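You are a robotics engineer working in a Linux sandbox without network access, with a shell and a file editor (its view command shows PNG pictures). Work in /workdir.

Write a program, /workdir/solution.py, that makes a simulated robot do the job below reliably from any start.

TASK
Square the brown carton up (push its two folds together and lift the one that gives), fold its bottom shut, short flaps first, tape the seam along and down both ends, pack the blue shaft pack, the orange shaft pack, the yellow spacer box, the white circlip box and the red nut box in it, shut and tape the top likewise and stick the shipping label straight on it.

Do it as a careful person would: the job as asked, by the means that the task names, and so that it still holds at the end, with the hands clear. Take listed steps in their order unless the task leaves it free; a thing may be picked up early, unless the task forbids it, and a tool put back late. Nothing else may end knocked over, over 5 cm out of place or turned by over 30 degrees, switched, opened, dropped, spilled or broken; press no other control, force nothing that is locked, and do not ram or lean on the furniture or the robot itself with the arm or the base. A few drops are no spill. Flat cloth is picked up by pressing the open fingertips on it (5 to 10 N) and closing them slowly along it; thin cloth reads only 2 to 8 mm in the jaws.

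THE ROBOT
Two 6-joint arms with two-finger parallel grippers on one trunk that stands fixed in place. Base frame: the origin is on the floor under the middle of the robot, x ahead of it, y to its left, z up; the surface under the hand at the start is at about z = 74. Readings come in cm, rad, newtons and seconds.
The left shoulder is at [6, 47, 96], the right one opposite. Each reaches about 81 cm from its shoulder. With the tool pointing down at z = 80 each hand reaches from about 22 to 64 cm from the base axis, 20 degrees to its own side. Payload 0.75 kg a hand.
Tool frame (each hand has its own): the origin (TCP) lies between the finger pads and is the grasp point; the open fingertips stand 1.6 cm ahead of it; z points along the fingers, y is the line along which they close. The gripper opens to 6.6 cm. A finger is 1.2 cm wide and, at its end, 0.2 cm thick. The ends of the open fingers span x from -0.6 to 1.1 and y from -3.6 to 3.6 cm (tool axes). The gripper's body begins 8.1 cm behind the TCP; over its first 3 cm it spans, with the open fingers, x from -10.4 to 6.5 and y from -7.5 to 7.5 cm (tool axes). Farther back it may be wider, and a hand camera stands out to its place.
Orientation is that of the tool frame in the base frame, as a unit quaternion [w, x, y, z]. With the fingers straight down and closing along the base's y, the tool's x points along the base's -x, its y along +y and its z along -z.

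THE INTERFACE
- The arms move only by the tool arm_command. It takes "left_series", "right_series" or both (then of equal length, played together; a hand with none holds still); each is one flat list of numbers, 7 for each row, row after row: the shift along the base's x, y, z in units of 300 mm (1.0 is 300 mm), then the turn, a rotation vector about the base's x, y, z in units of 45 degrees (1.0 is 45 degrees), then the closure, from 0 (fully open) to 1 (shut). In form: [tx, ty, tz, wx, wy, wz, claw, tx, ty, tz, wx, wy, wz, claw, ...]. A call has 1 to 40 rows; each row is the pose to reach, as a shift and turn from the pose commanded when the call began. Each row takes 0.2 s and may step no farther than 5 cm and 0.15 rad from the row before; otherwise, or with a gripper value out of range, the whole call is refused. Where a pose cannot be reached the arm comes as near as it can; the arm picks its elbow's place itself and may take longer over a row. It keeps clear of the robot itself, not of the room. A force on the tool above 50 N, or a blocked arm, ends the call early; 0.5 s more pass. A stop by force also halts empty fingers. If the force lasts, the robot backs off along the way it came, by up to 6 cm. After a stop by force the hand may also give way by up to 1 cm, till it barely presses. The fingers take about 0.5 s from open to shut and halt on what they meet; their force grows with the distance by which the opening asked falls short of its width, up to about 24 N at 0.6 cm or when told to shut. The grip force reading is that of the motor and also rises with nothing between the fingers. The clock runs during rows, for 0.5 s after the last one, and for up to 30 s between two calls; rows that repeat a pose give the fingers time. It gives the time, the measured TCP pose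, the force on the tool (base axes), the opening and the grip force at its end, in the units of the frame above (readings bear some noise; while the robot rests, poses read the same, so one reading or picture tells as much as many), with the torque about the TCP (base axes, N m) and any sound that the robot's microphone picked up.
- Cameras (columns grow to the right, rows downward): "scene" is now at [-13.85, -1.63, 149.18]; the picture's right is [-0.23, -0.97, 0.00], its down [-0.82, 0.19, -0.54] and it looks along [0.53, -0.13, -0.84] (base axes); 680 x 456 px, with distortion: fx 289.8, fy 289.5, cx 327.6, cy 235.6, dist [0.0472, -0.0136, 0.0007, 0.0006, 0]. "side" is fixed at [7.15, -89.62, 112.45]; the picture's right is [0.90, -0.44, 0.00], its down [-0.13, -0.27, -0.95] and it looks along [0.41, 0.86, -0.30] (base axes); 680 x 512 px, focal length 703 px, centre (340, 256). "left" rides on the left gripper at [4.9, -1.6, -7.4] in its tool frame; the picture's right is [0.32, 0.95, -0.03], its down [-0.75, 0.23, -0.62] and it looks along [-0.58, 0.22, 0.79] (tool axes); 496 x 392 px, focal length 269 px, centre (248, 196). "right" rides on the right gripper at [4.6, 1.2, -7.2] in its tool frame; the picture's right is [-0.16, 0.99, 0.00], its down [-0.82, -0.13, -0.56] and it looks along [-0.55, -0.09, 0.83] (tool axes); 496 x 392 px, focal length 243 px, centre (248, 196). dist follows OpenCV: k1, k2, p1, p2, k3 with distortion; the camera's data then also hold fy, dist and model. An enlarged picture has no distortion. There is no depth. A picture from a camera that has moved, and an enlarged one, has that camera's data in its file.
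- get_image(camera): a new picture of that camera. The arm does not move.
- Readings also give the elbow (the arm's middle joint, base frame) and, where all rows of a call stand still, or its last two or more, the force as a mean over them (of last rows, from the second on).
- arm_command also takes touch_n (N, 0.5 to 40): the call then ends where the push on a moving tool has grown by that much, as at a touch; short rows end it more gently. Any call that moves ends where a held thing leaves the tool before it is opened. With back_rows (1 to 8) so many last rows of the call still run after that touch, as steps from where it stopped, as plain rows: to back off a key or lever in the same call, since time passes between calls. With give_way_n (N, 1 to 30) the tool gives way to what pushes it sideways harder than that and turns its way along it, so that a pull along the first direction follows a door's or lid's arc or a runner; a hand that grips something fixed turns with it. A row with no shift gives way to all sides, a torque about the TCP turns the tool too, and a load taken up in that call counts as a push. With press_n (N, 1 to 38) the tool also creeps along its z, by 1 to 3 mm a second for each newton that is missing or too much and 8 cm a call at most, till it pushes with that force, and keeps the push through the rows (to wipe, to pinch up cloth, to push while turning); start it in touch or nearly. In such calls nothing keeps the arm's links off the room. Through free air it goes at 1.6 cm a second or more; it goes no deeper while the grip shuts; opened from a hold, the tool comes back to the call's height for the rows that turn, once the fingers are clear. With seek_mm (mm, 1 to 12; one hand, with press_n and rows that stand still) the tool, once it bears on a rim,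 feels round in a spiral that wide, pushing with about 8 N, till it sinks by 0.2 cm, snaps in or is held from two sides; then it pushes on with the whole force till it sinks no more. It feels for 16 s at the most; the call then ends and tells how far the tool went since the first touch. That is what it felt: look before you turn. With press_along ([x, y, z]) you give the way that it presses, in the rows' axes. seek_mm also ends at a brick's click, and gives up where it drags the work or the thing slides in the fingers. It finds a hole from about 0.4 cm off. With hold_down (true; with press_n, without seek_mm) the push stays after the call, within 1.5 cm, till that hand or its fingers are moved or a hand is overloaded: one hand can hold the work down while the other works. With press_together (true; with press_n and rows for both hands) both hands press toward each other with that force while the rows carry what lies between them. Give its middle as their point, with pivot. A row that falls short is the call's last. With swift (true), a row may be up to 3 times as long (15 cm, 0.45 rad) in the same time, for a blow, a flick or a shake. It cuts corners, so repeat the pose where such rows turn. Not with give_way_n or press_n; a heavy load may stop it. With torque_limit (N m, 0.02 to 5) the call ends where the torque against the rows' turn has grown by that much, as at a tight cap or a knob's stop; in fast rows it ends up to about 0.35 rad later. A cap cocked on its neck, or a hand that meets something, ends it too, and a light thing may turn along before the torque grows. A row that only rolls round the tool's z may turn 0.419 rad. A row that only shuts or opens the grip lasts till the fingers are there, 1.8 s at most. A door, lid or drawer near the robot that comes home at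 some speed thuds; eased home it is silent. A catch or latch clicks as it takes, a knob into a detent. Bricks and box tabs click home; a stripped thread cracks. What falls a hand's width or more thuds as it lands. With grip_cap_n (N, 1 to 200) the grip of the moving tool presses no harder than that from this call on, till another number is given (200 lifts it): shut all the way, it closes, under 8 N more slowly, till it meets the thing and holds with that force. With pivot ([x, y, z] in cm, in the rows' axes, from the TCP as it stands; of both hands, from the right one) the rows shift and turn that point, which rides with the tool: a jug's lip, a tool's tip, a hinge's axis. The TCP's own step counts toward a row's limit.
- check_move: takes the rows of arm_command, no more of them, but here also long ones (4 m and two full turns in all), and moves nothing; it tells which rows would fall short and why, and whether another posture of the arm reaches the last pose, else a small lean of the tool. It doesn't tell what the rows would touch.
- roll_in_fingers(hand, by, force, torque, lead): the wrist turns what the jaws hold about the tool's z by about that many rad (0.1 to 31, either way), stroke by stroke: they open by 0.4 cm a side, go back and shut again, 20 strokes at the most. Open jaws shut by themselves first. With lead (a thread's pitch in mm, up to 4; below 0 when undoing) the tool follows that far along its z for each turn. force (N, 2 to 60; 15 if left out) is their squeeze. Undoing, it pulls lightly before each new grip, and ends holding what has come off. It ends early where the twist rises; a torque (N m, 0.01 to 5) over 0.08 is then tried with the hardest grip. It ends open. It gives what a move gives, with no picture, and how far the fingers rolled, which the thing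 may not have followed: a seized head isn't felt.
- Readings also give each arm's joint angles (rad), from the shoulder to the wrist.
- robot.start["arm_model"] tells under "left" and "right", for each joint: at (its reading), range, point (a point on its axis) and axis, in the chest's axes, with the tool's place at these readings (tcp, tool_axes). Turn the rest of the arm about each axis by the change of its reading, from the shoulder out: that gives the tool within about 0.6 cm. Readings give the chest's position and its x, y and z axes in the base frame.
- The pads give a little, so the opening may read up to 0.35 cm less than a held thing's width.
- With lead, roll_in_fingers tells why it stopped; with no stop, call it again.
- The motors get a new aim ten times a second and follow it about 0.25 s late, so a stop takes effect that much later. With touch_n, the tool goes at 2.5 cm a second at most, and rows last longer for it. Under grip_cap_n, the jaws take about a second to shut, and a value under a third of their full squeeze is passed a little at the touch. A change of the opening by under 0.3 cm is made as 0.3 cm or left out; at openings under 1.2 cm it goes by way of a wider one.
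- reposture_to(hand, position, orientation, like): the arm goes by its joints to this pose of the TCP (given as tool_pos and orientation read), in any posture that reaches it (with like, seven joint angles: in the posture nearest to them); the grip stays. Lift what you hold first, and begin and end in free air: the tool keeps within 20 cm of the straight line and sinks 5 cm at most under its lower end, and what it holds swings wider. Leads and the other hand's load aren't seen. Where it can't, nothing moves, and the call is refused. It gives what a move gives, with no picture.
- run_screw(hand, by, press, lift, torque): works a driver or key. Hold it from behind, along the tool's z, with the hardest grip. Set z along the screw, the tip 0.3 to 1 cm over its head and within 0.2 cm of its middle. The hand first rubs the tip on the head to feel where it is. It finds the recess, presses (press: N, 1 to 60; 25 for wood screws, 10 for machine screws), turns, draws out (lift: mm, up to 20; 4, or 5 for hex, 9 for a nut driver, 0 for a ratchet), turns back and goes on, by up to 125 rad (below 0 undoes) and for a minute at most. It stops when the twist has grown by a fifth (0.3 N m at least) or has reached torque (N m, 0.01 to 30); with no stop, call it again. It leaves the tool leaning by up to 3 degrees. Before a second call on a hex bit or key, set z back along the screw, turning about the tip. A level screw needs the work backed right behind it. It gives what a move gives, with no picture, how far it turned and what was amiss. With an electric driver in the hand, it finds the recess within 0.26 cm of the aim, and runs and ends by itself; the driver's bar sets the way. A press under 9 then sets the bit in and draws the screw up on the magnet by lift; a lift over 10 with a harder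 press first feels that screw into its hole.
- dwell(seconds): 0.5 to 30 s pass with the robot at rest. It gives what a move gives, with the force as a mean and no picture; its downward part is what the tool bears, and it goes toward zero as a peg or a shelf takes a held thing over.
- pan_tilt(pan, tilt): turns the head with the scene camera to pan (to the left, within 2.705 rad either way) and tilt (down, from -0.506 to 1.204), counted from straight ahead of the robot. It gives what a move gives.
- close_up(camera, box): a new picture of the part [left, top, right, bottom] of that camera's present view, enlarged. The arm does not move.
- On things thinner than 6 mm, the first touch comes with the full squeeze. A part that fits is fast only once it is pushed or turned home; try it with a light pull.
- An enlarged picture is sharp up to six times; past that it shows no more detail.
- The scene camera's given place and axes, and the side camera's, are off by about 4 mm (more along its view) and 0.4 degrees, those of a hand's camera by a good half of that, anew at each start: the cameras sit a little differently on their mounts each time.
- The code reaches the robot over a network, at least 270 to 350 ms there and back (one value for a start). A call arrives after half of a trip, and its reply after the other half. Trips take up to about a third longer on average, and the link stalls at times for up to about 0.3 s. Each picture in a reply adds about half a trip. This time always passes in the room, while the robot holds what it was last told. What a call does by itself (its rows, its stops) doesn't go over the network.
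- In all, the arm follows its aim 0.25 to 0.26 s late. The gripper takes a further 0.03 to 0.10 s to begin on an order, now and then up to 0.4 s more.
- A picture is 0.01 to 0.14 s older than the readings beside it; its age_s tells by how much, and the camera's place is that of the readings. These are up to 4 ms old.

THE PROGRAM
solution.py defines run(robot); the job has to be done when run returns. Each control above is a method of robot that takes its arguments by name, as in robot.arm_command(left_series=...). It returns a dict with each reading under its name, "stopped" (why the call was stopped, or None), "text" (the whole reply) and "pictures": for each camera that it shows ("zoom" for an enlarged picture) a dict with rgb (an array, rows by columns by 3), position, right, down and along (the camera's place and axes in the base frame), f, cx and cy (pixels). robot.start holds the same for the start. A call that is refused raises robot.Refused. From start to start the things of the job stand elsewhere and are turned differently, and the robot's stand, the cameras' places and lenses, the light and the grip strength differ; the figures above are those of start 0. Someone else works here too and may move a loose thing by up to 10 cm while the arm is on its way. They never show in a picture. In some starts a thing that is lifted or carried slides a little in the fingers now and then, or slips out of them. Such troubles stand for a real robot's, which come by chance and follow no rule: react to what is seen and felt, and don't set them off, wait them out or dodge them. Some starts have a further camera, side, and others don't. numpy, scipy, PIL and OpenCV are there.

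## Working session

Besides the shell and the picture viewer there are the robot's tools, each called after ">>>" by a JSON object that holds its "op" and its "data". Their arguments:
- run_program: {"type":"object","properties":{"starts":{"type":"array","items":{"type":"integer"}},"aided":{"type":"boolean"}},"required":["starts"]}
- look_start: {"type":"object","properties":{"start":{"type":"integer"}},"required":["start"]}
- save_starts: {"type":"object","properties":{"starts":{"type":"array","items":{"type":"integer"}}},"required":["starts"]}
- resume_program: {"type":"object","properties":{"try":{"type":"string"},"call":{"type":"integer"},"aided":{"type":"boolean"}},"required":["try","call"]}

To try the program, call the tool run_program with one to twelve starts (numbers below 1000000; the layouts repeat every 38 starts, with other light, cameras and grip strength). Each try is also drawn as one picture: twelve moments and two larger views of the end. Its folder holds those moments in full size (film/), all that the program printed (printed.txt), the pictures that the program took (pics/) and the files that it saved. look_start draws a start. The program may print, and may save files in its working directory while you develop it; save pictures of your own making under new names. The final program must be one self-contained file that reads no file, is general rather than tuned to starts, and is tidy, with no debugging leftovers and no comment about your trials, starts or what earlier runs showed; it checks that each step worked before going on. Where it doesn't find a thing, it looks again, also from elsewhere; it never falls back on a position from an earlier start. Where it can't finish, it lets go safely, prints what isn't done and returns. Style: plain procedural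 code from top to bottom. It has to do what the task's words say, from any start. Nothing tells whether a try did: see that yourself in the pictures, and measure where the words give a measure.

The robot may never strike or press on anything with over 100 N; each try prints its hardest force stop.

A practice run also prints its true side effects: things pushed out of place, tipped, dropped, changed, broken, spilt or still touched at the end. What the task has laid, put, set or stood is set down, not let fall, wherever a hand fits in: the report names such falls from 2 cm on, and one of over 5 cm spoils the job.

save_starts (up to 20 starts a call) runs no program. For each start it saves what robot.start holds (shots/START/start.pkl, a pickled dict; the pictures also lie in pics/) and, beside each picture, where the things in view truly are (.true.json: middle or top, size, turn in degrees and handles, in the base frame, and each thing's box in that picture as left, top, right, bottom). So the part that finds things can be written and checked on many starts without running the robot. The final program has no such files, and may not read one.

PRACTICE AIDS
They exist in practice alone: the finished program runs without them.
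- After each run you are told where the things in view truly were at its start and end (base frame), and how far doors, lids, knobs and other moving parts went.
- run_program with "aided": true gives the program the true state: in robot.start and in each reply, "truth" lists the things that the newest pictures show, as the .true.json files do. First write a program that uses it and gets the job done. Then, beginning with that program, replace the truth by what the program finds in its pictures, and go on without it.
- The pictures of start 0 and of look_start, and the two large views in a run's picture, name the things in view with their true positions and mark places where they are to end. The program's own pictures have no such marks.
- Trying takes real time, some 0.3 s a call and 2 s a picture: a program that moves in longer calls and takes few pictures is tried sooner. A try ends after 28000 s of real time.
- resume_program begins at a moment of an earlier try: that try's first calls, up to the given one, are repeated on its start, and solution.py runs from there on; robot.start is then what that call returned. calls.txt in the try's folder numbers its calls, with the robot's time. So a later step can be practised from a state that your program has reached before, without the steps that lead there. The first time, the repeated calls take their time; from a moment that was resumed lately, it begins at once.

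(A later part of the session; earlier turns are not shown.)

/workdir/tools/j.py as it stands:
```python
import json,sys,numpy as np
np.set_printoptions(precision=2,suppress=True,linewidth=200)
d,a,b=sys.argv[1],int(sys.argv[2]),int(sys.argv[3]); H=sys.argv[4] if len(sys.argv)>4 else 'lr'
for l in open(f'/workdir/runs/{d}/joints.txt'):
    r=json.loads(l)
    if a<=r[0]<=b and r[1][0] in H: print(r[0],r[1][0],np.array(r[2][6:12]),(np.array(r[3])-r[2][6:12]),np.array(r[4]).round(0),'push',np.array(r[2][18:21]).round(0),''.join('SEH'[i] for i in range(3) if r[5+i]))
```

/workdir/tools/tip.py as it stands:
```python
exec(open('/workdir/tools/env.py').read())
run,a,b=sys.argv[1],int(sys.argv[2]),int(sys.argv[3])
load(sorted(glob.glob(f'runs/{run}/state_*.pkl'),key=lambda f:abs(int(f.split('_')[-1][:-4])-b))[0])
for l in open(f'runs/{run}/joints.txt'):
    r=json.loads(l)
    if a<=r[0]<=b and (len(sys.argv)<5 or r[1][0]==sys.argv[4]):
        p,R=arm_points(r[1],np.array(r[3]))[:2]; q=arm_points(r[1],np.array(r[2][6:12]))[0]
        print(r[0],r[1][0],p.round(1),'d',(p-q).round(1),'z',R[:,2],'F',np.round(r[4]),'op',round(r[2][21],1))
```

```bash
cd /workdir && cat prog/i_take.py prog/j_tape.py
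```

```text
# ------------------------------------------------------------------ taking things and setting them down

GUN_GRIP, GUN_ROLLER, GUN_HANDLE = np.array([-3.3, -1.7, -1.4]), np.array([14.5, -5.15, 0.0]), 2.4
GUN_SLANT = 38   # leaning so, the fingers lie along enough of the handle to hold it against the roller's push
GUN_SLANTS, GUN_SWIVELS = range(GUN_SLANT, -15, -6), (0, 7, -7)
LIKELY_WEIGHTS = {**dict.fromkeys(PACKS, 5.5), **dict(zip(BOXES, (3.0, 1.6, 3.0))), GUN: 3.5, LABEL: 0.0}


def check_unmoved(hand, name):
    """Looks at a thing from the hand that is about to take it. Where two sightings differ by little, their mean is taken."""
    before, view = things[name][0], look(hand)
    if not (confirmed(name, view) or confirmed(name, look_closely(corners_of(*things[name]), 5))):
        spotted(name, view, 0.8)
        raise Trouble(f"the {name} was moved")
    middle, axes, half = things[name]
    if length(middle - before) < 0.9:
        note_place(name, ((middle + before) / 2, axes, half))


def come_around(hand, name, route):
    """Takes a hand through the first two poses of route() to a thing, and watches on the way that this stays where it is."""
    travel(hand, route())
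    for last in (False, True):
        check_unmoved(hand, name)
        move(**{hand: route()[1:2]})
        as_seen = things[name]
        if last or confirmed(name, look(hand)):
            return note_place(name, as_seen)
        note("NEAR", name)  # dev
        move(**{hand: route()[:1]})


def gripped(hand, name):
    width = GUN_HANDLE if name == GUN else 2 * things[name][2][1]
    return -1.0 < reading(hand, "width") - width < 1.4


def balls_of(blocks):
    """Rows of x, y, z and radius of balls that fill the blocks."""
    return np.array([[*(middle + way * axes[:, 0]), length(half[1:])] for middle, axes, half in blocks
                     for way in np.linspace(-1, 1, int(half[0] / half[1]) + 1) * (half[0] - half[1])])


def note_grip(hand, name, frame):
    """Notes that a hand holds a thing whose middle and axes are now as the frame gives them."""
    (tip, fingers), (middle, axes) = pose_now(hand), frame[:2]
    balls = balls_of(gun_blocks(middle, axes) if name == GUN else [(middle, axes, things[name][2])])
    balls[:, :3] = (balls[:, :3] - tip) @ fingers
    arms[hand].update({"holds": name, "grip": ((tip - middle) @ axes, axes.T @ fingers), "load": balls, "weight": world["weights"][name],
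                       "weight point": (middle - tip) @ fingers, "working point": (middle + axes @ GUN_ROLLER * (name == GUN) - tip) @ fingers})
    solids.pop(name, None)


def squeeze(hand, name):
    """Shuts the jaws as hard as a thing needs it. The grip for a heavy box would dent a light one."""
    set_jaws(0, [hand], float(np.clip(3.3 * world["weights"][name], 8, 17)) if name in BOXES else 20 if name in PACKS else 200)


def close_on(hand, name):
    """Shuts the jaws on a thing, which squares itself up between them."""
    if held_up_by(hand) > 0.8:
        raise Trouble(f"the fingers do not get round the {name}")
    squeeze(hand, name)
    show("grip " + name, [hand])  # dev
    if not gripped(hand, name):
        raise Trouble(f"the {name} is not in the jaws")
    (tip, fingers), (middle, axes, _) = pose_now(hand), things[name]
    squared = matrix_of(np.cross(axes[:, 1], fingers[:, 1]) * np.sign(axes[:, 1] @ fingers[:, 1])) @ axes
    offset = (tip - middle) @ axes * [1, 0, 1] + GUN_GRIP * Y * (name == GUN)
    note_grip(hand, name, (tip - squared @ offset, squared))
    things[name], arms[hand]["first grip"] = lying_under(name, carried_frame(hand)), arms[hand]["grip"]


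def reach_round(hand, name, route):
    """Brings the open jaws round a thing. route() gives the poses that lead there, from where the thing was last seen."""
    come_around(hand, name, lambda: route() + [(route()[-1][0] + 5 * Z, *route()[-1][1:])])
    move(step=0.7, hold=1, **{hand: route()[2:]})


def rise(hand, up):
    """Raises a hand slowly and gives the height at which it comes to rest."""
    move(step=0.5, hold=2, **{hand: [shifted(hand, up * Z)]})
    return reading(hand, "tool_pos")[2]


def weigh(hand, name, sag):
    """Notes a box as heavier, and grips it harder, if the hand has come to rest lower with it than without it."""
    levers = point_rates(hand, arms[hand]["joints"][None], np.zeros(3))[1][0, 2]
    give = (levers ** 2 * (1 + LOAD_FRICTION) / JOINT_STIFFNESS).sum() / 100
    arms[hand]["weight"] = world["weights"][name] = arms[hand]["weight"] + np.clip(0.75 * sag / give, 0, 0.75 * LIKELY_WEIGHTS[name])
    note("weighed", name, sag / give, world["weights"][name])  # dev
    squeeze(hand, name)


def take(hand, name, route):
    """Grips a thing and lifts it."""
    def lift(up):
        height = rise(hand, up)
        show("trial" if up == 2 else "lifted", [hand])  # dev
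        if held_up_by(hand) < -1.2:
            spare = strength_to_spare(hand, *pose_now(hand), arms[hand]["weight"])
            world["weights"][name] += 0.8 + np.clip(spare / 7, 0, 0.8 if name in PACKS else 2)
            move(step=0.5, **{hand: [on_table]})
            raise Trouble(f"the {name} is too heavy at this reach")
        return height

    reach_round(hand, name, route)
    heights_when_empty = [rise(hand, up) for up in (2, -2) if name in BOXES]
    close_on(hand, name)
    on_table = pose_sent(hand)
    height = lift(2)
    if name in BOXES:
        weigh(hand, name, heights_when_empty[0] - height)
    lift(8 if name == GUN else 3)
    if not gripped(hand, name):
        raise Trouble(f"the {name} has slipped out")


def holding_at(hand, frame):
    """The pose that brings what a hand holds to this middle and these axes."""
    return in_frame(frame, *arms[hand]["grip"], arms[hand]["opening"])


def carried_frame(hand):
    (tip, fingers), (offset, grip) = pose_now(hand), arms[hand]["grip"]
    return tip - fingers @ grip.T @ offset, fingers @ grip.T


def lying_under(name, frame):
    """A thing as it would lie on the table right under this middle and these axes."""
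    return frame[0] * FLAT + things[name][0][2] * Z, turn(Z, yaw_of(frame[1][:, 0])), things[name][2]


def see_in_hand(hand):
    """Corrects the noted grip by a picture, since a thing may slide or swing between the pads."""
    name, (middle, axes), grip = arms[hand]["holds"], carried_frame(hand), arms[hand]["grip"][0]
    if not gripped(hand, name):
        raise Trouble(f"the {name} has slipped out")

    def block(numbers):
        turned = axes @ matrix_of(np.radians(numbers[3:]))
        return middle + axes @ (grip + numbers[:3]) - turned @ grip, turned, things[name][2]

    def shape(numbers):
        return looks_of(name, block(numbers))[0]

    guesses = [np.array([0, 0, 0, 0, swing, 0]) for swing in (0, 6, -6, 12, -12, 18, -18, 25, -25, 33, -33)]
    view = look_closely(np.vstack(shape(guesses[0])), 5)
    hidden = hidden_part(view, as_parts(solids[CARTON]) if middle[2] < things[CARTON][0][2] + 5 else ())
    numbers, agreement, seen = best_fit(view, name.split()[0], hidden, shape, guesses, [0.5, 0.1, 0.4, 2, 8, 4 if name == GUN else 0.5])
    dev_view("held", view, parts=shape(numbers)); note("in hand", name, numbers, agreement, seen, dev_off(name, block(numbers)))  # dev
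    if agreement > 0.65 and seen > 0.25:
        note_grip(hand, name, block(numbers))


def put_down(hand, block):
    """Sets what a hand holds on the table, to lie like this block. The table rights a gun that has tilted in the jaws."""
    if arms[hand]["holds"] == GUN:
        arms[hand]["grip"] = arms[hand]["first grip"]
    route = [holding_at(hand, (block[0] + up * Z, block[1])) for up in (10 if arms[hand]["holds"] == GUN else 5, 3, 0)]
    travel(hand, route)
    move(step=1, **{hand: route[1:2]})
    move(step=0.5, hold=1, **{hand: route[2:]})
    leave(hand, block)


def leave(hand, block):
    note_place(arms[hand]["holds"], block)
    release(hand, FULL_OPENING)
    withdraw(hand, 7)


def release(hand, opening):
    let_go_of_load(hand)
    move(hold=1, **{hand: [pose_sent(hand)]})
    set_jaws(opening, [hand])
# ------------------------------------------------------------------ taping

# The roller's way over the carton, as rows of u, height and the gun's slant.
UP_RIGHT_END = [(17.5, 0.8, -55), (14.7, 0.5, -55), (14.7, 3, -57), (14.7, 5.4, -58)]
OVER_EDGE = [(16, 6.5, -55), (15, 7.8, -40), (12.2, 7.5, -15)]
TO_MIDDLE = [(12.2, 7.5, -15), (12, 6.15, -15), (0, 6.15, -15)]
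FROM_MIDDLE = [(0.5, 7.2, -10), (0.5, 6.15, -10), (-8, 6.15, 0), (-13.3, 6.15, 15)]
ROUND_EDGE = [(-14.5, 7, 30), (-16, 6.3, 45), (-15.8, 4.6, 56)]
DOWN_LEFT_END = [(-15.8, 4.6, 56), (-14.7, 4.4, 57), (-14.7, 2.2, 60), (-14.7, 0, 63)]
CUT_OFF = [(-15.4, 0, 35), (-20, 1, 35), (-20, 6, 20), (-19, 12, 0)]
BESIDE_GUN = (GUN, "table", "left")
TAB_HEIGHTS = (3.8, 1.4)   # where the tape has to show on the ends


def gun_on_carton(along_seam, height, slant):
    """The gun's middle and axes with its roller in the plane of the seam."""
    middle, axes, _ = things[CARTON]
    gun_axes = axes @ turn(Y, 90 - slant) @ turn(X, 90)
    return middle + axes @ [along_seam, 0, height] - gun_axes @ GUN_ROLLER, gun_axes


def taping_route(rows):
    """The right hand's poses for rows of the roller's way; with less slant where the arm would not reach."""
    def route(way, height, slant):
        return [holding_at("right", gun_on_carton(way, height, slant))]

    return [route(*most_room("right", [(way, height, share * slant) for share in np.linspace(1, 0.6, 11)], route, (*solids, *HANDS, "table"), 0.7)[1])[0]
            for way, height, slant in rows]


def route_to_gun(slant, swivel=0, frame=None):
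    """Poses that lead to the gun's handle, just behind the roll."""
    fingers = turn(Z, swivel) @ tool(lean(X, slant), x=X)
    return [in_frame(frame or things[GUN], GUN_GRIP + (slant - GUN_SLANT) / 35 * X + up * Z, fingers, 5.5) for up in (10, 3, 0)]


def take_gun():
    """Takes the gun without disturbing the left hand, even if that needs more than one try."""
    def best_grip():
        return most_room("right", itertools.product(GUN_SLANTS[:3], GUN_SWIVELS), route_to_gun, BESIDE_GUN, 0.9)

    for _ in range(3):
        try:
            find(GUN)
            note("roomiest", "gun", *best_grip())  # dev
            if best_grip()[0] < 0:
                slide_gun([GUN_SLANT])
            return take("right", GUN, functools.partial(route_to_gun, *best_grip()[1]))
        except Trouble as trouble:
            note("RETRY", str(trouble))  # dev
            print(f"Trouble in taking the gun: {trouble}.")
            free_hand("right")
    raise Trouble("the gun cannot be taken")


def slide_gun(slants):
    """Slides the gun to the place nearest its own where it can be gripped at one of these slants while the carton is at the taping place."""
    def handy(place, enough):
        return (min(gap_to_others(GUN, block) for block in gun_blocks(*place[:2])) > enough - 0.9
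                and most_room("right", zip(slants), lambda slant: route_to_gun(slant, 0, place), BESIDE_GUN, enough)[0] >= enough)

    middle, axes, half = world.setdefault("gun's place", find(GUN))
    shifts = sorted((length([x, y, yaw / 10]), x, y, yaw) for x in range(-6, 15) for y in range(-6, 7) for yaw in (0, 9, -9, 18, -18))
    for size, x, y, yaw in shifts:
        goal = middle + [x, y, 0], turn(Z, yaw) @ axes, half
        with carton_imagined(world["taping place"], SHUT, world["lower flaps"]):
            if not handy(goal, min(1.2 + size, 1.8)):
                continue
        note("slide gun", x, y, yaw, shift_between(goal, things[GUN]))  # dev
        if shift_between(goal, things[GUN]) < 0.5:
            return
        room, grip = most_room("right", itertools.product(GUN_SLANTS, GUN_SWIVELS),
                               lambda *grip: route_to_gun(*grip) + route_to_gun(*grip, goal)[::-1], BESIDE_GUN)
        note("roomiest", "slide", room, grip)  # dev
        if room > 0:
            reach_round("right", GUN, functools.partial(route_to_gun, *grip))
            close_on("right", GUN)
            move(step=0.6, swing=2, hold=1, right=[holding_at("right", goal)])
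            leave("right", goal)
            return park("right")


def put_gun_back():
    (middle, axes, _), own = find(GUN), world["gun's place"]
    if length(middle - own[0]) > 3.5 or np.degrees(angle_between(axes, own[1])) > 22:
        slide_gun(GUN_SLANTS)


def beside_seam(up):
    """The pose in which one pad of the left hand holds the carton down at its far edge, out of the gun's way."""
    fingers = tool(lean(heading(-35), 58), x=-Z) @ turn(Z, -40)
    return on_carton([-4, 6.8, CARTON_HALF[2] + 0.3 + up] + FULL_OPENING / 2 * fingers[:, 1], fingers, FULL_OPENING)


def roll_on(rows, push):
    """Rolls through the rows, and presses from the second on.

    Where the arm goes farther than the carton lets the roller, the gun has tilted in the jaws; the arm then follows up.
    """
    move(step=0.8, swing=4, right=taping_route(rows[:1]))
    for row in rows[1:-1]:
        for _ in range(3):
            move(step=0.6, swing=4, hold=2, push={"left": -22 * Z - 0.7 * push * FLAT, "right": push},
                 left=[pose_sent("left")], right=taping_route([row]))
            middle, axes = carried_frame("right")
            roller, give = middle + axes @ GUN_ROLLER, push + 10 * (push @ axes[:, 1]) * axes[:, 1]
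            beyond = (roller - on_carton([row[0], 0, row[1]], axes, 0)[0]) @ unit(push)
            back = -beyond * give / (give @ unit(push))
            axes = matrix_of(np.cross(axes[:, 0], back) / (GUN_ROLLER - GUN_GRIP)[0]) @ axes
            note_grip("right", GUN, (roller + back - axes @ GUN_ROLLER, axes))
            dev_gun("on %.2f" % beyond)  # dev
            if beyond < 0.35:
                break
    move(step=0.6, swing=4, right=taping_route(rows[-2:]))
    dev_gun("rolled")  # dev


def lift_roller(rows):
    """Eases the roller off the carton and looks how the gun sits in the jaws by now."""
    move(step=0.7, swing=5, push={"left": -22 * Z, "right": 0 * Z}, left=[pose_sent("left")], right=taping_route(rows))
    see_in_hand("right")
    dev_gun("seen")  # dev


def run_tape(force):
    """Rolls the tape up the right end, along the seam and down the left end, and cuts it."""
    travel("right", taping_route([(19, 9, -22)] + UP_RIGHT_END + TO_MIDDLE + ROUND_EDGE))
    see_in_hand("right")
    link["sounds"] = ""  # dev
    lift_roller(UP_RIGHT_END[:1])
    roll_on(UP_RIGHT_END, -force * see_shut()[1])
    lift_roller(OVER_EDGE)
    roll_on(TO_MIDDLE, -force * Z)
    exert(left=0 * Z)
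    move(left=[shifted("left", Z), astride_seam("left", 35, 4)])
    travel("left", [beside_seam(up) for up in (4, 0)])
    move(step=1, left=[beside_seam(0)])
    exert(left=-22 * Z)
    lift_roller(FROM_MIDDLE[:1])
    _, u, _ = see_shut()
    roll_on(FROM_MIDDLE, -force * Z)
    lift_roller(ROUND_EDGE)
    roll_on(DOWN_LEFT_END, force * u)
    move(step=0.6, swing=3, right=taping_route(CUT_OFF[:1]))
    lift_roller(CUT_OFF[1:2])
    move(step=1, swing=4, right=taping_route(CUT_OFF[2:]))
    exert(left=0 * Z)
    move(left=[beside_seam(4)])
    park("left")


def tape_shows(view, spots):
    """For each spot (u, height) in the plane of the seam, whether it is more strongly coloured than the board on both sides, or glints."""
    middle, axes, _ = things[CARTON]
    points = np.array([[[way, side, height] for side in (-1.2, 1.2, -4.2, 4.2)] for way, height in spots])
    pixels = project(view, middle + points @ axes.T)[0].astype(np.float32)
    red, _, blue = cv2.remap(colour_logs(view, 2.0), pixels, None, cv2.INTER_LINEAR, borderMode=cv2.BORDER_REPLICATE).T
    contrast = (red - blue)[:2].mean(0) / (red - blue)[2:].max(0) + 3 * (red[:2].mean(0) - red[2:].max(0))
    dev_view("tape", view, pixels=pixels); note("tape", contrast)  # dev
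    hidden = cv2.remap(hidden_part(view).astype(np.uint8), pixels, None, cv2.INTER_NEAREST).any(1)
    return (contrast > 1.35) & (hidden | (np.abs(red[2] - red[3]) < 0.3))


def tape_on_top_and_left_end():
    """Looks at the flaps, which no hand is on. Without tape they are not shut: half open, they can have the same outline."""
    see_standing(world["upper flaps"], SHUT, (46, 90, 46, 90), HALF_OPEN, (0, 55, 0, 55), (0, 38, 0, 38), (33, 85, 0, 85), (0, 85, 33, 85),
                 (-25, 0, 0, 0), (-25, 85, 40, 85))
    if max(world["upper flaps"][::2]) < 12:
        return False
    spots = [(-CARTON_HALF[0], height) for height in TAB_HEIGHTS] + [(way, CARTON_HALF[2]) for way in range(-12, 13, 3)]
    taped = tape_shows(look_closely(corners_of(*things[CARTON]), 3), spots)
    if taped[2:].sum() > 3:
        see_standing(SHUT, spread=2)
    elif world["upper flaps"][2] > 72:
        see_standing(HALF_OPEN, spread=2)
    return taped.all()


def tape_on_right_end():
    """The scene camera cannot see this end; the right hand's can."""
    def route(back, up, slant):
        return [on_carton([END + back, 0, up], tool(lean(-X, slant), x=-Z), FULL_OPENING)]

    travel("right", route(*roomiest("right", itertools.product((6, 9), (7, 10), (25, 15, 35)), route)))
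    view = look("right")
    park("right")
    return tape_shows(view, [(CARTON_HALF[0], height) for height in TAB_HEIGHTS]).all()


def seal():
    """Shuts the carton and tapes it; again as long as the tape shows a gap."""
    forces = [7, 8.5]
    while not (tape_on_top_and_left_end() and tape_on_right_end()):
        if not forces:
            raise Trouble("the tape does not lie all along the seam and down both ends")
        if shift_between(things[CARTON], (*standing_frame(*world["taping place"]), CARTON_HALF)) > 2.5:
            if max(world["upper flaps"]) < 15:
                carry_by_flaps(world["taping place"])
            elif not world["packed"]:
                carry_by_ends(world["taping place"])
        if abs(world["corner angle"] - 90) > 3 and not world["packed"]:   # a squeeze from the ends squares it again
            note("RESQUARE", world["corner angle"])  # dev
            carry_by_ends(world["taping place"])
        fold_shut()
        take_gun()
        run_tape(forces.pop(0))
        put_down("right", things[GUN])
        park("right")
```

```bash
cd /workdir && cat prog/f_square.py prog/g_carry.py
```

```text
# ------------------------------------------------------------------ squaring the carton

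END, FLANK = HALF_LENGTH + BOARD / 2, HALF_WIDTH + BOARD / 2   # from the carton's middle to its walls
CARTON_HALF = np.array([HALF_LENGTH + BOARD, HALF_WIDTH + BOARD, HINGE_HEIGHTS[0] + BOARD / 2])
AT_WORK = (CARTON, *HANDS)                                     # what hands that work on the carton may come near
PAST_UPRIGHT = 101.0                                           # from this corner angle on, a push from above leans the carton over
ROOMY_FOLD = np.array([41.0, 8.0, 0.0])                        # with its left fold here, the flat carton suits both arms


def fit_carton(blocks, guesses, spread, least=0.57):
    """Fits blocks(numbers) to a new picture of the carton, and searches for it if need be. The numbers begin with x, y and yaw."""
    def shape(numbers):
        return as_parts(blocks(numbers))

    def fitted(border, groups):
        view = look_closely(np.vstack([part for group in groups for part in shape(group[0])]), border)
        fit = max((best_fit(view, "brown", hidden_part(view), shape, group, spread, 0.35) for group in groups), key=lambda fit: fit[1] * fit[2])
        dev_view("carton", view, parts=shape(fit[0]), guesses=guesses); note("carton fit", *fit); angles()  # dev
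        return fit[0], fit[1] * (fit[2] > 0.3)

    numbers, agreement = fitted(5, [[guess] for guess in guesses])
    if agreement < 0.7:
        steps = (0, 3.5, -3.5, 7, -7, 10.5, -10.5)
        shifts = np.pad(list(itertools.product(steps, steps, (0, 15, -15))), ((0, 0), (0, len(spread) - 3)))
        numbers, agreement = fitted(5, [[fitted(15, [guess + shifts for guess in guesses])[0]], [numbers]])
    if agreement < least:
        raise Trouble("the carton is not as expected")
    solids[CARTON] = blocks(numbers)
    return numbers


def lying_frame(x, y, yaw, corner_angle, tilt=0.0):
    """Middle and axes of the carton while it lies on a long wall with its left fold at x, y."""
    axes = turn(Z, yaw) @ turn(Y, -tilt) @ turn(X, 90)
    return [x, y, world["table"] + MAT + BOARD] + axes @ (HALF_LENGTH * X + HALF_WIDTH * heading(corner_angle)), axes


def see_lying(fold, u, likely_angles, tilts=(0,)):
    """Gives the lying carton's left fold, its u and the angle at that fold."""
    x, y, yaw, angle, _ = fit_carton(lambda n: carton_blocks(*lying_frame(*n), OPEN, OPEN, n[3]),
                                     [np.array([*fold[:2], yaw_of(u), angle, tilt]) for tilt in tilts for angle in likely_angles],
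                                     [2, 2, 8, 15, 0.3 + max(tilts)])
    things[CARTON], world["corner angle"] = (*lying_frame(x, y, yaw, angle), CARTON_HALF), angle
    return np.array([x, y, fold[2]]), heading(yaw), angle


def behind_left_fold(fold, u, up, slant, swivel):
    """The pose in which the left fingertips stand on the mat as a stop for the left fold."""
    toward = turn(Z, swivel) @ u
    return fold - 0.7 * u + (up - 0.5) * Z, tool(lean(toward, slant), x=-Z), 0


def leaving_left_fold(fold, u):
    return [behind_left_fold(fold - way * u, u, up, PAST_UPRIGHT - 44, 0) for way, up in ((2, 1.3), (3.5, 3), (6, 9))]


def right_fold(fold, u, angle):
    c, s = cos_sin(angle)
    return fold + 2 * (HALF_LENGTH + HALF_WIDTH * c) * u + 2 * HALF_WIDTH * s * Z


def against_right_fold(fold, u, angle, up, slant):
    """The pose in which both right fingertips push on the right fold."""
    rise = cos_sin(angle)[1]
    return right_fold(fold, u, angle) + (0.1 + 0.5 * rise) * u + (up - 0.5 * rise) * Z, tool(lean(-u, slant), x=u), 3.3


def astride_right_fold(fold, u, angle, up=0.0, swivel=50.0):
    """The pose with one right fingertip on the upper wall and the other behind the right wall."""
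    fingers = turn(Z, -swivel) @ turn(u, -18) @ tool(lean(-u, 33), x=u)
    behind = right_fold(fold, u, angle) + np.interp(angle, [78, 90, 135], [0.4, 0.7, 2.4]) * u + (up - 1.5) * Z
    return behind + FULL_OPENING / 2 * fingers[:, 1], fingers, FULL_OPENING


def raising_routes(fold, u, angle, slide, left_slant, swivel, right_slant):
    """{hand: poses} that open the carton to just past upright. Meanwhile it slides to the right, so that the left hand has room to lean back."""
    routes = {hand: [] for hand in HANDS}
    for t in np.linspace(0, 1, 14):
        rising, share = angle + t * (PAST_UPRIGHT - angle), min(1.5 * t, 1)
        place, up = fold + share * slide * u, np.interp(t, [0, 0.15, 1], [0, 0.7, 1.3])
        routes["left"].append(behind_left_fold(place - 0.4 * t * u, u, up, max(left_slant, rising - 44), (1 - share) * swivel))
        routes["right"].append(against_right_fold(place, u, rising, -0.15, right_slant) if rising < 54 else
                               astride_right_fold(place, u, rising, np.interp(rising, [80, 95], [0.7, 0]), np.interp(rising, [58, 78], [0, 50])))
    return routes


def squaring_plan(fold, u, angle):
    """The least room that the hands will have, and (slide, left slant, left swivel, right slant)."""
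    turns = sorted(itertools.product((20, 16, 25, 30, 36), (0, 20, -20, 40)), key=lambda pair: abs(pair[0] - 20) + abs(pair[1]) / 2)
    ignore = (*AT_WORK, "table")
    left_room, turned = most_room("left", [(max(slant, angle - 44), swivel) for slant, swivel in turns], lambda *turned: [
        behind_left_fold(fold + way * u, u, up, *turned) for way, up in ((-2, 6), (-1, 0), (1, 0))], ignore)
    right_room, (slant,) = most_room("right", [(33,), (29,), (38,), (25,)], lambda slant: [
        against_right_fold(fold + 1.5 * u, u, angle, up, slant) for up in (6, 0)], ignore)
    swept = np.array([fold + way * u + up * Z + side * np.cross(Z, u) for side in range(-13, 14, 2)
                      for way, up in [(-out, out) for out in range(12)] + [(way, 0) for way in range(16, 29, 2)]])
    rooms = {}
    for slide in range(0, 13, 2):
        routes, place = raising_routes(fold, u, angle, slide, *turned, slant), fold + slide * u
        routes["left"] += leaving_left_fold(place, u)
        routes["right"] += [astride_right_fold(place, u, *row) for row in ((135,), (84, 5))]
        rooms[slide] = min(gap_to(swept + slide * u, all_but(CARTON)).min(), *(room_along(hand, routes[hand][3:], ignore) for hand in HANDS))
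        if rooms[slide] > 1.5:
            break
    slide = max(rooms, key=rooms.get)
    afterward = np.inf if reaches_flap("right", lying_frame(*(fold + (slide + 2) * u)[:2], yaw_of(u), 90)) else 0
    note("roomiest", left_room, turned, right_room, slant, rooms[slide], slide, afterward)  # dev
    return min(left_room, right_room, rooms[slide], afterward), (slide, *turned, slant)


def dragging_route(hand, places, slant, way, side, roll):
    """Poses that set a hand's pads on the flat carton, take it through the places (left fold, axes) and leave it."""
    fold, axes = places[0]
    away = unit((fold + axes @ [way, side, 0] - shoulder(hand)) * FLAT) @ axes
    fingers = tool(lean(away, slant), x=-away) @ turn(Z, roll)
    return [in_frame(place, [way, side, up], fingers, 4.0) for place, up in [(places[0], 7), *((place, 0.6) for place in places), (places[-1], 7)]]


def drag_to_roomier_place(fold, u, angle, room):
    """Slides the carton under the pads of both hands to where it is easier to open. Tells whether there was such a place."""
    rim = np.array([[way, side, 0] for way in np.linspace(0, 43, 23) for side in np.linspace(-13, 13, 14)])
    needed = min(gap_to(fold + rim @ turn(Z, yaw_of(u)).T, all_but(CARTON)).min() - 0.2, 1.0)
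    for share, shift in itertools.product((0.3, 0.5, 0.7, 1.0), (0 * X, -3 * X, 3 * X, -5 * Y, 5 * Y)):
        places = [(fold + t * (share * (ROOMY_FOLD - fold) * FLAT + shift), turn(Z, yaw_of(u) - t * share * (90 + yaw_of(u))))
                  for t in np.linspace(0, 1, 7)]
        if (min(gap_to(place + rim @ axes.T, all_but(CARTON)).min() for place, axes in places) >= needed
                and squaring_plan(places[-1][0], places[-1][1][:, 0], angle)[0] > max(room + 0.5, 0.3)):
            break
    else:
        return False
    spots = {"left": itertools.product((17, 22, 30), (3,), (-5, -10, 0, 5), (0, 40, -40)),
             "right": itertools.product((17,), (21, 26, 33), (9, 5, 0), (0, 40, -40))}
    routes = {hand: dragging_route(hand, places, *roomiest(hand, spots[hand], functools.partial(dragging_route, hand, places), (*AT_WORK, "table")))
              for hand in HANDS}
    for hand in HANDS:
        travel(hand, routes[hand])
    if length(see_lying(fold, u, [angle])[0] - fold) < 1:
        along(routes, 1, 2, step=0.8)
        short = {hand: max(held_up_by(hand) - 0.1, 0) for hand in HANDS}
        note("drag", short, [reading(hand, "wrist_force") for hand in HANDS])  # dev
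        routes = {hand: [(point + short[hand] * Z, *rest) for point, *rest in routes[hand]] for hand in HANDS}
        along(routes, 1, 2, hold=4, push=dict.fromkeys(HANDS, -6 * Z))
        show("dragging")  # dev
        along(routes, 2, -1, step=1, swing=3)
        exert(left=0 * Z, right=0 * Z)
        along(routes, -1, None)
        things[CARTON] = (*lying_frame(*places[-1][0][:2], yaw_of(places[-1][1][:, 0]), angle), CARTON_HALF)
    return True


def take_folds(fold, u, angle, plan, height, force):
    """Brings the hands to the folds. Of a flat carton, they push these together and lift the right one.

    Gives the corner angle that the carton has then, or None if it has been moved or did not give.
    It gives only if the right fingertips push close to the crease; height is how far above it they aim.
    """
    first = {hand: poses[0] for hand, poses in raising_routes(fold, u, angle, *plan).items()}

    def at(hand, back, up=0.0):
        return first[hand][0] - SIDE[hand] * back * u + (up + height * (hand == "right")) * Z, *first[hand][1:]

    def lifted(more):
        return {"left": [first["left"]], "right": [against_right_fold(fold, u, angle + more, height - 0.15, plan[-1])]}

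    for hand, poses in raising_routes(fold, u, angle, *plan).items():
        travel(hand, [at(hand, 1.3, 6)] + poses)
    with_both(at, [(1.3, 2)])
    if length(see_lying(fold, u, [angle])[0] - fold) < 0.6:
        move(step=0.6, left=[at("left", back) for back in (0.5, 0, 0)], right=[at("right", *row) for row in ((1.4, 0.4), (0.9,), (-0.1,))])
        if angle > 12:
            return angle
        note("touch", height, pose_now("left")[0][2] - fold[2], pose_now("right")[0][2] - fold[2] - 0.56)  # dev
        exert(left=force * u, right=-force * u)
        note("push", force, pose_now("left")[0][2] - fold[2], pose_now("right")[0][2] - fold[2] - 0.56, [(pose_now(hand)[0] - pose_sent(hand)[0]) @ u * SIDE[hand] for hand in HANDS])  # dev
        if sum((pose_now(hand)[0] - pose_sent(hand)[0]) @ u * SIDE[hand] for hand in HANDS) < 1.8:
            move(step=0.5, **lifted(14))
            if see_lying(fold, u, angle + np.array([14, 0, 7, 22]), (0, 5))[2] > angle + 7:
                move(step=1, push={"left": 4 * u, "right": -4 * u}, **lifted(22))
                return angle + 22
        move(step=0.5, push=dict.fromkeys(HANDS, 0 * u), **lifted(3))
    with_both(at, [(1.3, 1), (1.3, 6)])
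    return None


def raise_fold(fold, u, angle, plan):
    """Opens the carton between the hands until the right hand alone can hold it. Gives its left fold, u and corner angle."""
    routes = raising_routes(fold, u, angle, *plan)
    along(routes, 1, 9, step=1, push={"left": u, "right": -u})
    along(routes, 9, None, step=0.6, push={"right": -8 * Z - 2 * u})
    show("forked")  # dev
    place = fold + plan[0] * u
    held = see_lying(place, u, (PAST_UPRIGHT, 70, 40), (0, 3))[2] > 93
    if not held:
        move(step=1, push={"right": 0 * Z}, right=[shifted("right", 6 * Z + u)])
    move(step=1, push={"left": 0 * u}, left=leaving_left_fold(place, u))
    park("left")
    return see_lying(place, u, (PAST_UPRIGHT, 115, 70, 40))


def lean_over(fold, u, angle, seconds):
    """The right hand, astride the right fold, leans the carton to the left as far as it goes until the creases have set."""
    move(step=0.8, push={"right": -4 * Z}, right=[astride_right_fold(fold, u, leaning) for leaning in np.linspace(angle + 4, 135, 8)])
    ask("dwell", seconds=seconds)
    look("scene"); angles("over"); show("over", ["right"])  # dev
    move(step=0.8, push={"right": 0 * Z}, right=[astride_right_fold(fold, u, leaning) for leaning in np.linspace(130, 90, 9)])
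    move(step=1, right=[astride_right_fold(fold, u, 84, up) for up in (1, 5)])


def square_up():
    """Opens the flat carton, and folds it on past upright until it stays square."""
    tries = itertools.cycle(zip((-0.2, -0.4, -0.05, -0.55, -0.3, 0.1), (15, 15, 15, 22, 22, 22)))
    for _ in range(12):
        (middle, axes, _), angle = things[CARTON], world["corner angle"]
        fold = (middle - (HALF_LENGTH + HALF_WIDTH * cos_sin(angle)[0]) * axes[:, 0]) * FLAT + (world["table"] + MAT + BOARD) * Z
        fold, u, angle = see_lying(fold, axes[:, 0], (angle, 90, 2, 22, 45, 70, 110))
        if angle > 86:
            return
        room, plan = squaring_plan(fold, u, angle)
        if room > 0.1 or angle > 30 or not drag_to_roomier_place(fold, u, angle, room):
            if room < -1:
                raise Trouble("the hands have no room at the carton's folds")
            height, force = next(tries)
            opened = take_folds(fold, u, angle, plan, height - 0.5 * (12 < angle < 54), force)
            if opened:
                fold, u, held = raise_fold(fold, u, opened, plan)
                if held > 90:
                    lean_over(fold, u, held, 4 if angle < 65 else min(3 * (90 - angle), 30))
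        free_hands()
    raise Trouble("the carton does not stay square")
# ------------------------------------------------------------------ carrying the carton

def standing_frame(x, y, yaw):
    """Middle and axes of the standing carton: on its open flaps or, once it is turned over, on its bottom."""
    return np.array([x, y, world["table"] + MAT + (HINGE_HEIGHTS[0] + FLAP if world["lower flaps"] == OPEN else CARTON_HALF[2])]), turn(Z, yaw)


def note_standing(place):
    things[CARTON] = (*standing_frame(*place), CARTON_HALF)
    solids[CARTON] = carton_blocks(*standing_frame(*place), world["upper flaps"], world["lower flaps"])


@contextlib.contextmanager
def carton_imagined(place, upper, lower):
    """For planning ahead, takes the carton to stand at this place with these flaps."""
    present = things[CARTON], solids[CARTON], world["upper flaps"], world["lower flaps"]
    world.update({"upper flaps": upper, "lower flaps": lower})
    note_standing(place)
    yield
    things[CARTON], solids[CARTON], world["upper flaps"], world["lower flaps"] = present


def stands_at(place):
    return shift_between(things[CARTON], (*standing_frame(*place), CARTON_HALF)) < 4


def see_standing(*likely_flaps, spread=12.0, least=0.57):
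    """Looks at the standing carton; gives its middle, u and w, and notes the angles of its corner and upper flaps."""
    middle, axes, _ = things[CARTON]
    numbers = fit_carton(lambda n: carton_blocks(*standing_frame(*n[:3]), np.minimum(n[4:], 92), world["lower flaps"], n[3]),
                         [np.array([*middle[:2], yaw_of(axes[:, 0]), 90, *flaps]) for flaps in likely_flaps or [world["upper flaps"]]],
                         [2, 2, 8, 3 if world["lower flaps"] == OPEN else 0.5] + [spread] * 4, least)
    things[CARTON] = middle, axes, _ = (*standing_frame(*numbers[:3]), CARTON_HALF)
    world["corner angle"], world["upper flaps"] = numbers[3], np.minimum(numbers[4:], 90)
    return middle, axes[:, 0], axes[:, 1]


def see_shut():
    return see_standing(SHUT, spread=0.01, least=0.65)


def come_to_carton(plan, see=see_standing):
    """Takes hands to the start of the routes that plan() gives as {hand: poses}; anew if the carton was moved meanwhile."""
    for _ in range(4):
        routes, (middle, axes, half) = plan(), things[CARTON]
        for hand in routes:
            travel(hand, routes[hand])
        if axes[2, 2] > 0.5:
            see()
        else:
            see_lying(middle - HALF_LENGTH * axes[:, 0], axes[:, 0], [90])
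        if shift_between(things[CARTON], (middle, axes, half)) < 0.8:
            return routes
    raise Trouble("the carton does not keep still")


def along(routes, first, last, **how):
    """Moves the hands along a stretch of {hand: poses}."""
    move(**how, **{hand: poses[first:last] for hand, poses in routes.items()})


def on_short_flap(hand, middle, axes, pitch, splay, back=0.0, opening=0.0):
    """The pose in which a hand pinches the upper short flap on its side, clear of the far flap."""
    flap = turn(Y, -SIDE[hand] * splay)
    fingers = flap @ turn(X, -pitch) @ tool(-Z, x=-Y)
    tip = [-SIDE[hand] * END, np.interp(pitch, [0, 25, 37, 49], [0, 3, 1.8, 0]), HINGE_HEIGHTS[1]] + 4.9 * flap[:, 2]
    return middle + axes @ (tip + back * fingers[:, 2] / fingers[2, 2]), axes @ fingers, opening


def carrying_route(hand, carton, goal, pitch, splay):
    """Poses that come at a short flap, lift the carton, stand it at the goal and leave it."""
    (middle, axes), lift = carton[:2], 0.5 if world["packed"] else 1.5
    start, tilt = np.array([*middle[:2], yaw_of(axes[:, 0])]), 90 * (axes[2, 2] < 0.5)
    frames = [(middle + lift * Z, axes)]
    for t in np.linspace(0.1, 1, 10):
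        place, level = standing_frame(*(start + t * (goal - start)))
        c, s = cos_sin(tilt * (1 - t))
        tipped, half = level @ turn(X, tilt * (1 - t)), [*CARTON_HALF[:2], HINGE_HEIGHTS[0] + FLAP]
        off_platform = max(PLATFORM_FRONT + 1.5 - corners_of(place, tipped, half)[:, 0].min(), 0)
        frames.append((place + off_platform * X + (lift + half[1] * s + half[2] * (c - 1)) * Z, tipped))
    return ([on_short_flap(hand, middle, axes, pitch, splay, back, 5.8) for back in (4.6, 0)]
            + [on_short_flap(hand, *frame, pitch, splay) for frame in frames + [standing_frame(*goal)]]
            + [on_short_flap(hand, *standing_frame(*goal), angle, splay, back, 4.5) for angle, back in ((pitch, 0), (min(pitch, -10), 5.5))])


def flap_grips():
    """Pitches and splays to pinch a short flap at, the easiest first."""
    best_pitch = 25 if things[CARTON][1][2, 2] < 0.5 else -5
    return sorted(itertools.product(range(-29, 50, 6), (10, 16, 4)), key=lambda grip: abs(grip[0] - best_pitch) + 3 * abs(grip[1] - 10))


def reaches_flap(hand, carton):
    """Whether a hand could do its part in standing up a carton that lies with this middle and these axes."""
    return most_room(hand, flap_grips(), functools.partial(carrying_route, hand, carton, world["packing place"]), AT_WORK, -1)[0] > -9


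def carry_by_flaps(goal):
    """Takes the lying or standing carton by its short flaps and stands it at the goal (x, y, yaw)."""
    def route_of(hand):
        route = functools.partial(carrying_route, hand, things[CARTON], goal)
        return route(*roomiest(hand, flap_grips(), route, AT_WORK))

    routes = come_to_carton(lambda: {hand: route_of(hand) for hand in HANDS})
    along(routes, 1, 2)
    set_jaws(0, HANDS)
    show("pinch")  # dev
    if min(reading(hand, "width") for hand in HANDS) < 0.12:
        along({hand: poses[1::-1] for hand, poses in routes.items()}, 0, None)
        raise Trouble("a flap is not in the jaws")
    along(routes, 2, 3, step=0.4, push=dict.fromkeys(HANDS, 1.4 * len(world["packed"]) * Z))
    along(routes, 3, -3, step=1.5, swing=5)
    show("carried"); look("scene"); angles()  # dev
    along(routes, -3, -2, step=0.4, push=dict.fromkeys(HANDS, 0 * Z))
    along(routes, -2, -1, hold=2)
    along(routes, -1, None)
    note_standing(goal)
    see_standing()


def swing_end_nearer(hand):
    """Turns one end of the lying carton toward the robot by its flap. This is pinched low, or the fingers would catch the flap above."""
    def swung(angle):
        (middle, axes, _), swing = things[CARTON], turn(Z, SIDE[hand] * angle)
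        return middle + 5 * SIDE[hand] * (axes - swing @ axes)[:, 0] - 2.5 * Z, swing @ axes

    def route(pitch):
        return [on_short_flap(hand, *swung(angle), pitch, 0, back, opening) for angle, back, opening
                in ((0, 4.6, 5.8), (0, 0, 5.8), (7, 0, 0), (14, 0, 0), (14, 0, 4.5), (14, 4.6, 4.5))]

    routes = come_to_carton(lambda: {hand: route(*roomiest(hand, zip((25, 31, 19, 37, 43, 49)), route, AT_WORK))})
    along(routes, 1, 2)
    set_jaws(0, [hand])
    along(routes, 2, 4, step=0.6, swing=3)
    set_jaws(4.5, [hand])
    look("scene"); angles("swung")  # dev
    along(routes, 5, None)
    middle, axes = swung(14)
    see_lying(middle - HALF_LENGTH * axes[:, 0], axes[:, 0], [90])


def stand_up():
    """Stands the lying carton on its top. If a hand does not reach its flap, the other one first turns the carton toward it."""
    for hand in HANDS * 3:
        if not reaches_flap(hand, things[CARTON]):
            note("SWING", OTHER[hand])  # dev
            swing_end_nearer(OTHER[hand])
    carry_by_flaps(world["packing place"])
```

```bash
cd /workdir && python3 tools/tip.py 123_start62 280 290 r; python3 tools/j.py 123_start62 283 287 r; grep -n -E '^(28[0-9]|30[5-9]|3[12][0-9]) ' runs/123_start62*/log.txt | cut -c1-220 | head -40
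```

```text
282 r [ 28.8 -45.5  80.7] d [-0.1 -0.1 -0.1] z [ 0.13  0.4  -0.91] F [ 2. -2.  4.] op 3.3
283 r [ 28.9 -45.6  76.7] d [-0.  -0.2 -0.1] z [ 0.13  0.4  -0.91] F [ 3. -2.  3.] op 3.3
285 r [ 28.9 -45.   74.6] d [-0.4 -0.9 -0.2] z [ 0.13  0.39 -0.91] F [-22. -26.  29.] op 3.3
286 r [ 28.7 -44.9  74.6] d [-0.6 -0.8 -0.1] z [ 0.12  0.39 -0.91] F [-6. -2. 10.] op 3.3
288 r [ 28.7 -44.9  74.6] d [ 0. -0.  0.] z [ 0.12  0.39 -0.91] F [-5. -1.  7.] op 3.3
289 r [ 28.7 -44.9  74.6] d [ 0. -0.  0.] z [ 0.12  0.39 -0.91] F [-4. -2.  6.] op 3.3
290 r [ 27.7 -44.6  74.7] d [-1.   0.3  0.1] z [ 0.1   0.41 -0.91] F [-27.  -5.  30.] op 5.7
283 r [-0.32  0.17  2.63  0.95  0.54 -2.47] [-0.01  0.    0.    0.01 -0.   -0.01] [ 3. -2.  3.] push [0. 0. 0.] E
285 r [-0.26  0.27  2.62  1.13  0.47 -2.6 ] [-0.03 -0.    0.01 -0.03 -0.01  0.03] [-22. -26.  29.] push [0. 0. 0.] E
286 r [-0.26  0.27  2.62  1.13  0.47 -2.6 ] [-0.03 -0.    0.01 -0.03 -0.    0.03] [-6. -2. 10.] push [3. 9. 0.] SE
80:280 carton fit [  42.49   -3.15 -107.83    1.49    0.06] 1.00 0.77
81:280  carton (38.20 -15.50 74.40) -107.00 0  {}
82:280 roomiest 1.86 (20 20) 0.55 25 0.89 2 inf
83:284 carton fit [  42.45   -3.12 -107.84    1.54    0.09] 1.00 0.75
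84:284  carton (38.20 -15.50 74.40) -107.00 0  {backwall:178.0 leftwall:2.0}
85:285 touch -0.20 -0.21 -0.68
86:286 ! (stopped in row 3 (right hand): the force on the tool passed its limit at 58 N (the readings are from after the stop); the commanded pose is now the measured one)
87:286 TROUBLE stopped in row 3 (right hand): the force on the tool passed its limit at 58 N (the readings are from after the stop); the commanded pose is now the measured one (square_up:1431 take_folds:1381 exert:535 mo
88:286 CKPT trouble t 603.60 cpu 78.88
92:307 carton fit [  42.35   -3.15 -107.67    1.58    0.06] 1.00 0.75
93:307  carton (38.10 -15.60 74.40) -107.00 0  {backwall:178.0 leftwall:2.0}
94:308 touch -0.20 -0.17 -0.65
95:309 ! (stopped in row 4 (right hand): the force on the tool passed its limit at 56 N (the readings are from after the stop); the commanded pose is now the measured one)
96:309 TROUBLE stopped in row 4 (right hand): the force on the tool passed its limit at 56 N (the readings are from after the stop); the commanded pose is now the measured one (square_up:1431 take_folds:1381 exert:535 mo
97:309 CKPT trouble t 655.90 cpu 81.76
98:326 carton fit [  41.54   -3.54 -107.29    1.65    0.08] 1.00 0.75
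99:326  carton (37.40 -16.00 74.40) -107.00 0  {}
100:326 roomiest 2.03 (20 20) 0.08 25 1.29 0 inf
101:326 roomiest 2.69 (20 0) 3.84 33 2.11 0 inf
102:326 roomiest left 3.36 (17 3 -5 0)
103:326 roomiest right 6.70 (17 21 9 0)
104:329 carton fit [  41.54   -3.55 -107.23    1.84   -0.08] 1.00 0.59
105:329  carton (37.40 -16.00 74.40) -107.00 0  {backwall:178.0 leftwall:2.0}
```

```bash
cd /workdir && for d in runs/123_* runs/120_*; do echo -n "$(basename $d | cut -c1-12) "; grep -E '^[0-9]+ (touch -?[0-9]|push |table )' $d/log.txt | cut -d' ' -f2- | tr '\n' '|' | cut -c1-210; echo; done
```

```text
123_start38 table 73.76 by size 73.98|touch -0.20 -0.10 -0.68|push 15 -0.12 -0.63 (0.03 0.01)|touch -0.40 -0.17 -0.67|push 15 -0.17 -0.63 (0.05 -0.07)|touch -0.05 -0.13 -0.41|push 15 -0.13 -0.48 (-0.08 -0.07)|

123_start62 table 74.07 by size 74.19|touch -0.20 -0.21 -0.68|touch -0.20 -0.17 -0.65|touch -0.20 -0.35 -0.58|push 15 -0.32 -0.57 (0.13 -0.27)|

123_start68 table 73.71 by size 74.14|touch -0.20 0.02 -0.43|push 15 -0.02 -0.43 (-0.00 -0.07)|

123_start69 table 73.83 by size 74.00|touch -0.20 -0.03 -0.41|push 15 -0.12 -0.52 (-0.07 0.06)|

123_start71 table 73.77 by size 74.25|touch -0.20 -0.15 -0.34|push 15 -0.05 -0.35 (-0.18 0.12)|

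123_start72 table 74.54 by size 74.63|touch -0.20 -0.17 -0.64|push 15 -0.21 -0.67 (-0.19 0.11)|touch -0.40 -0.20 -0.67|push 15 -0.25 -0.64 (0.04 -0.17)|touch -0.05 -0.15 -0.43|push 15 -0.22 -0.53 (-0.11 -0.03)|

123_start73 table 73.35 by size 73.83|touch -0.20 -0.08 -0.08|push 15 -0.13 -0.14 (-0.14 -0.01)|

123_start74 table 74.02 by size 74.64|touch -0.20 0.08 -0.21|push 15 0.15 -0.30 (-0.05 -0.11)|touch -0.40 -0.23 -0.52|push 15 -0.33 -0.53 (0.09 -0.26)|touch -0.05 -0.34 -0.24|push 15 -0.28 -0.29 (-0.15 -0.09)|

123_start75 table 73.32 by size 73.58|touch -0.20 -0.31 -0.29|push 15 -0.31 -0.31 (0.13 -0.10)|

123_start82 table 73.76 by size 74.08|touch -0.20 -0.13 -0.54|push 15 -0.14 -0.57 (-0.16 0.08)|

123_start88 table 74.20 by size 74.54|touch -0.20 -0.07 -0.31|push 15 -0.13 -0.42 (-0.20 0.00)|

123_start92 table 73.54 by size 73.81|touch -0.20 -0.08 -0.64|push 15 -0.09 -0.59 (-0.21 0.15)|touch -0.40 -0.04 -0.76|push 15 -0.08 -0.76 (0.01 0.06)|touch -0.05 -0.10 -0.32|push 15 -0.03 -0.35 (-0.10 0.05)|

120_start39 table 73.55 by size 73.95|touch -0.20 -0.04 -0.56|push 15 -0.11 -0.56 (-0.12 -0.15)|

120_start52 table 73.10 by size 73.36|touch -0.20 -0.14 -0.40|push 15 -0.16 -0.38 (-0.04 -0.09)|

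120_start55 table 74.72 by size 75.08|touch -0.20 -0.14 -0.57|push 15 -0.19 -0.57 (0.05 -0.27)|

120_start56 table 74.94 by size 75.29|touch -0.20 -0.10 -0.38|push 15 -0.13 -0.35 (-0.27 0.16)|

120_start58 table 73.66 by size 74.06|touch -0.20 -0.29 -0.42|push 15 -0.17 -0.43 (-0.19 -0.00)|

120_start60 table 75.06 by size 75.62|touch -0.20 -0.05 -0.07|push 15 -0.03 -0.18 (-0.03 -0.12)|

120_start61 table 73.51 by size 73.77|touch -0.20 -0.11 -0.41|push 15 -0.17 -0.52 (-0.35 0.19)|

120_start62 table 74.17 by size 74.17|touch -0.20 -0.13 -0.74|push 15 -0.17 -0.72 (0.55 -0.54)|touch -0.20 -0.18 -0.74|push 15 -0.14 -0.75 (0.41 -0.35)|

120_start63 table 74.81 by size 75.40|touch -0.20 -0.23 -0.01|push 15 -0.10 0.09 (0.19 -0.25)|touch -0.40 -0.17 -0.22|push 15 -0.12 -0.19 (0.11 -0.15)|

120_start65 table 73.69 by size 74.19|touch -0.20 -0.03 -0.24|push 15 -0.09 -0.28 (-0.13 0.06)|

120_start67 table 73.72 by size 74.15|touch -0.20 -0.18 -0.32|push 15 -0.14 -0.32 (-0.22 -0.00)|

120_start70 table 73.47 by size 74.02|touch -0.20 -0.06 -0.24|push 15 -0.03 -0.29 (-0.07 0.05)|
```

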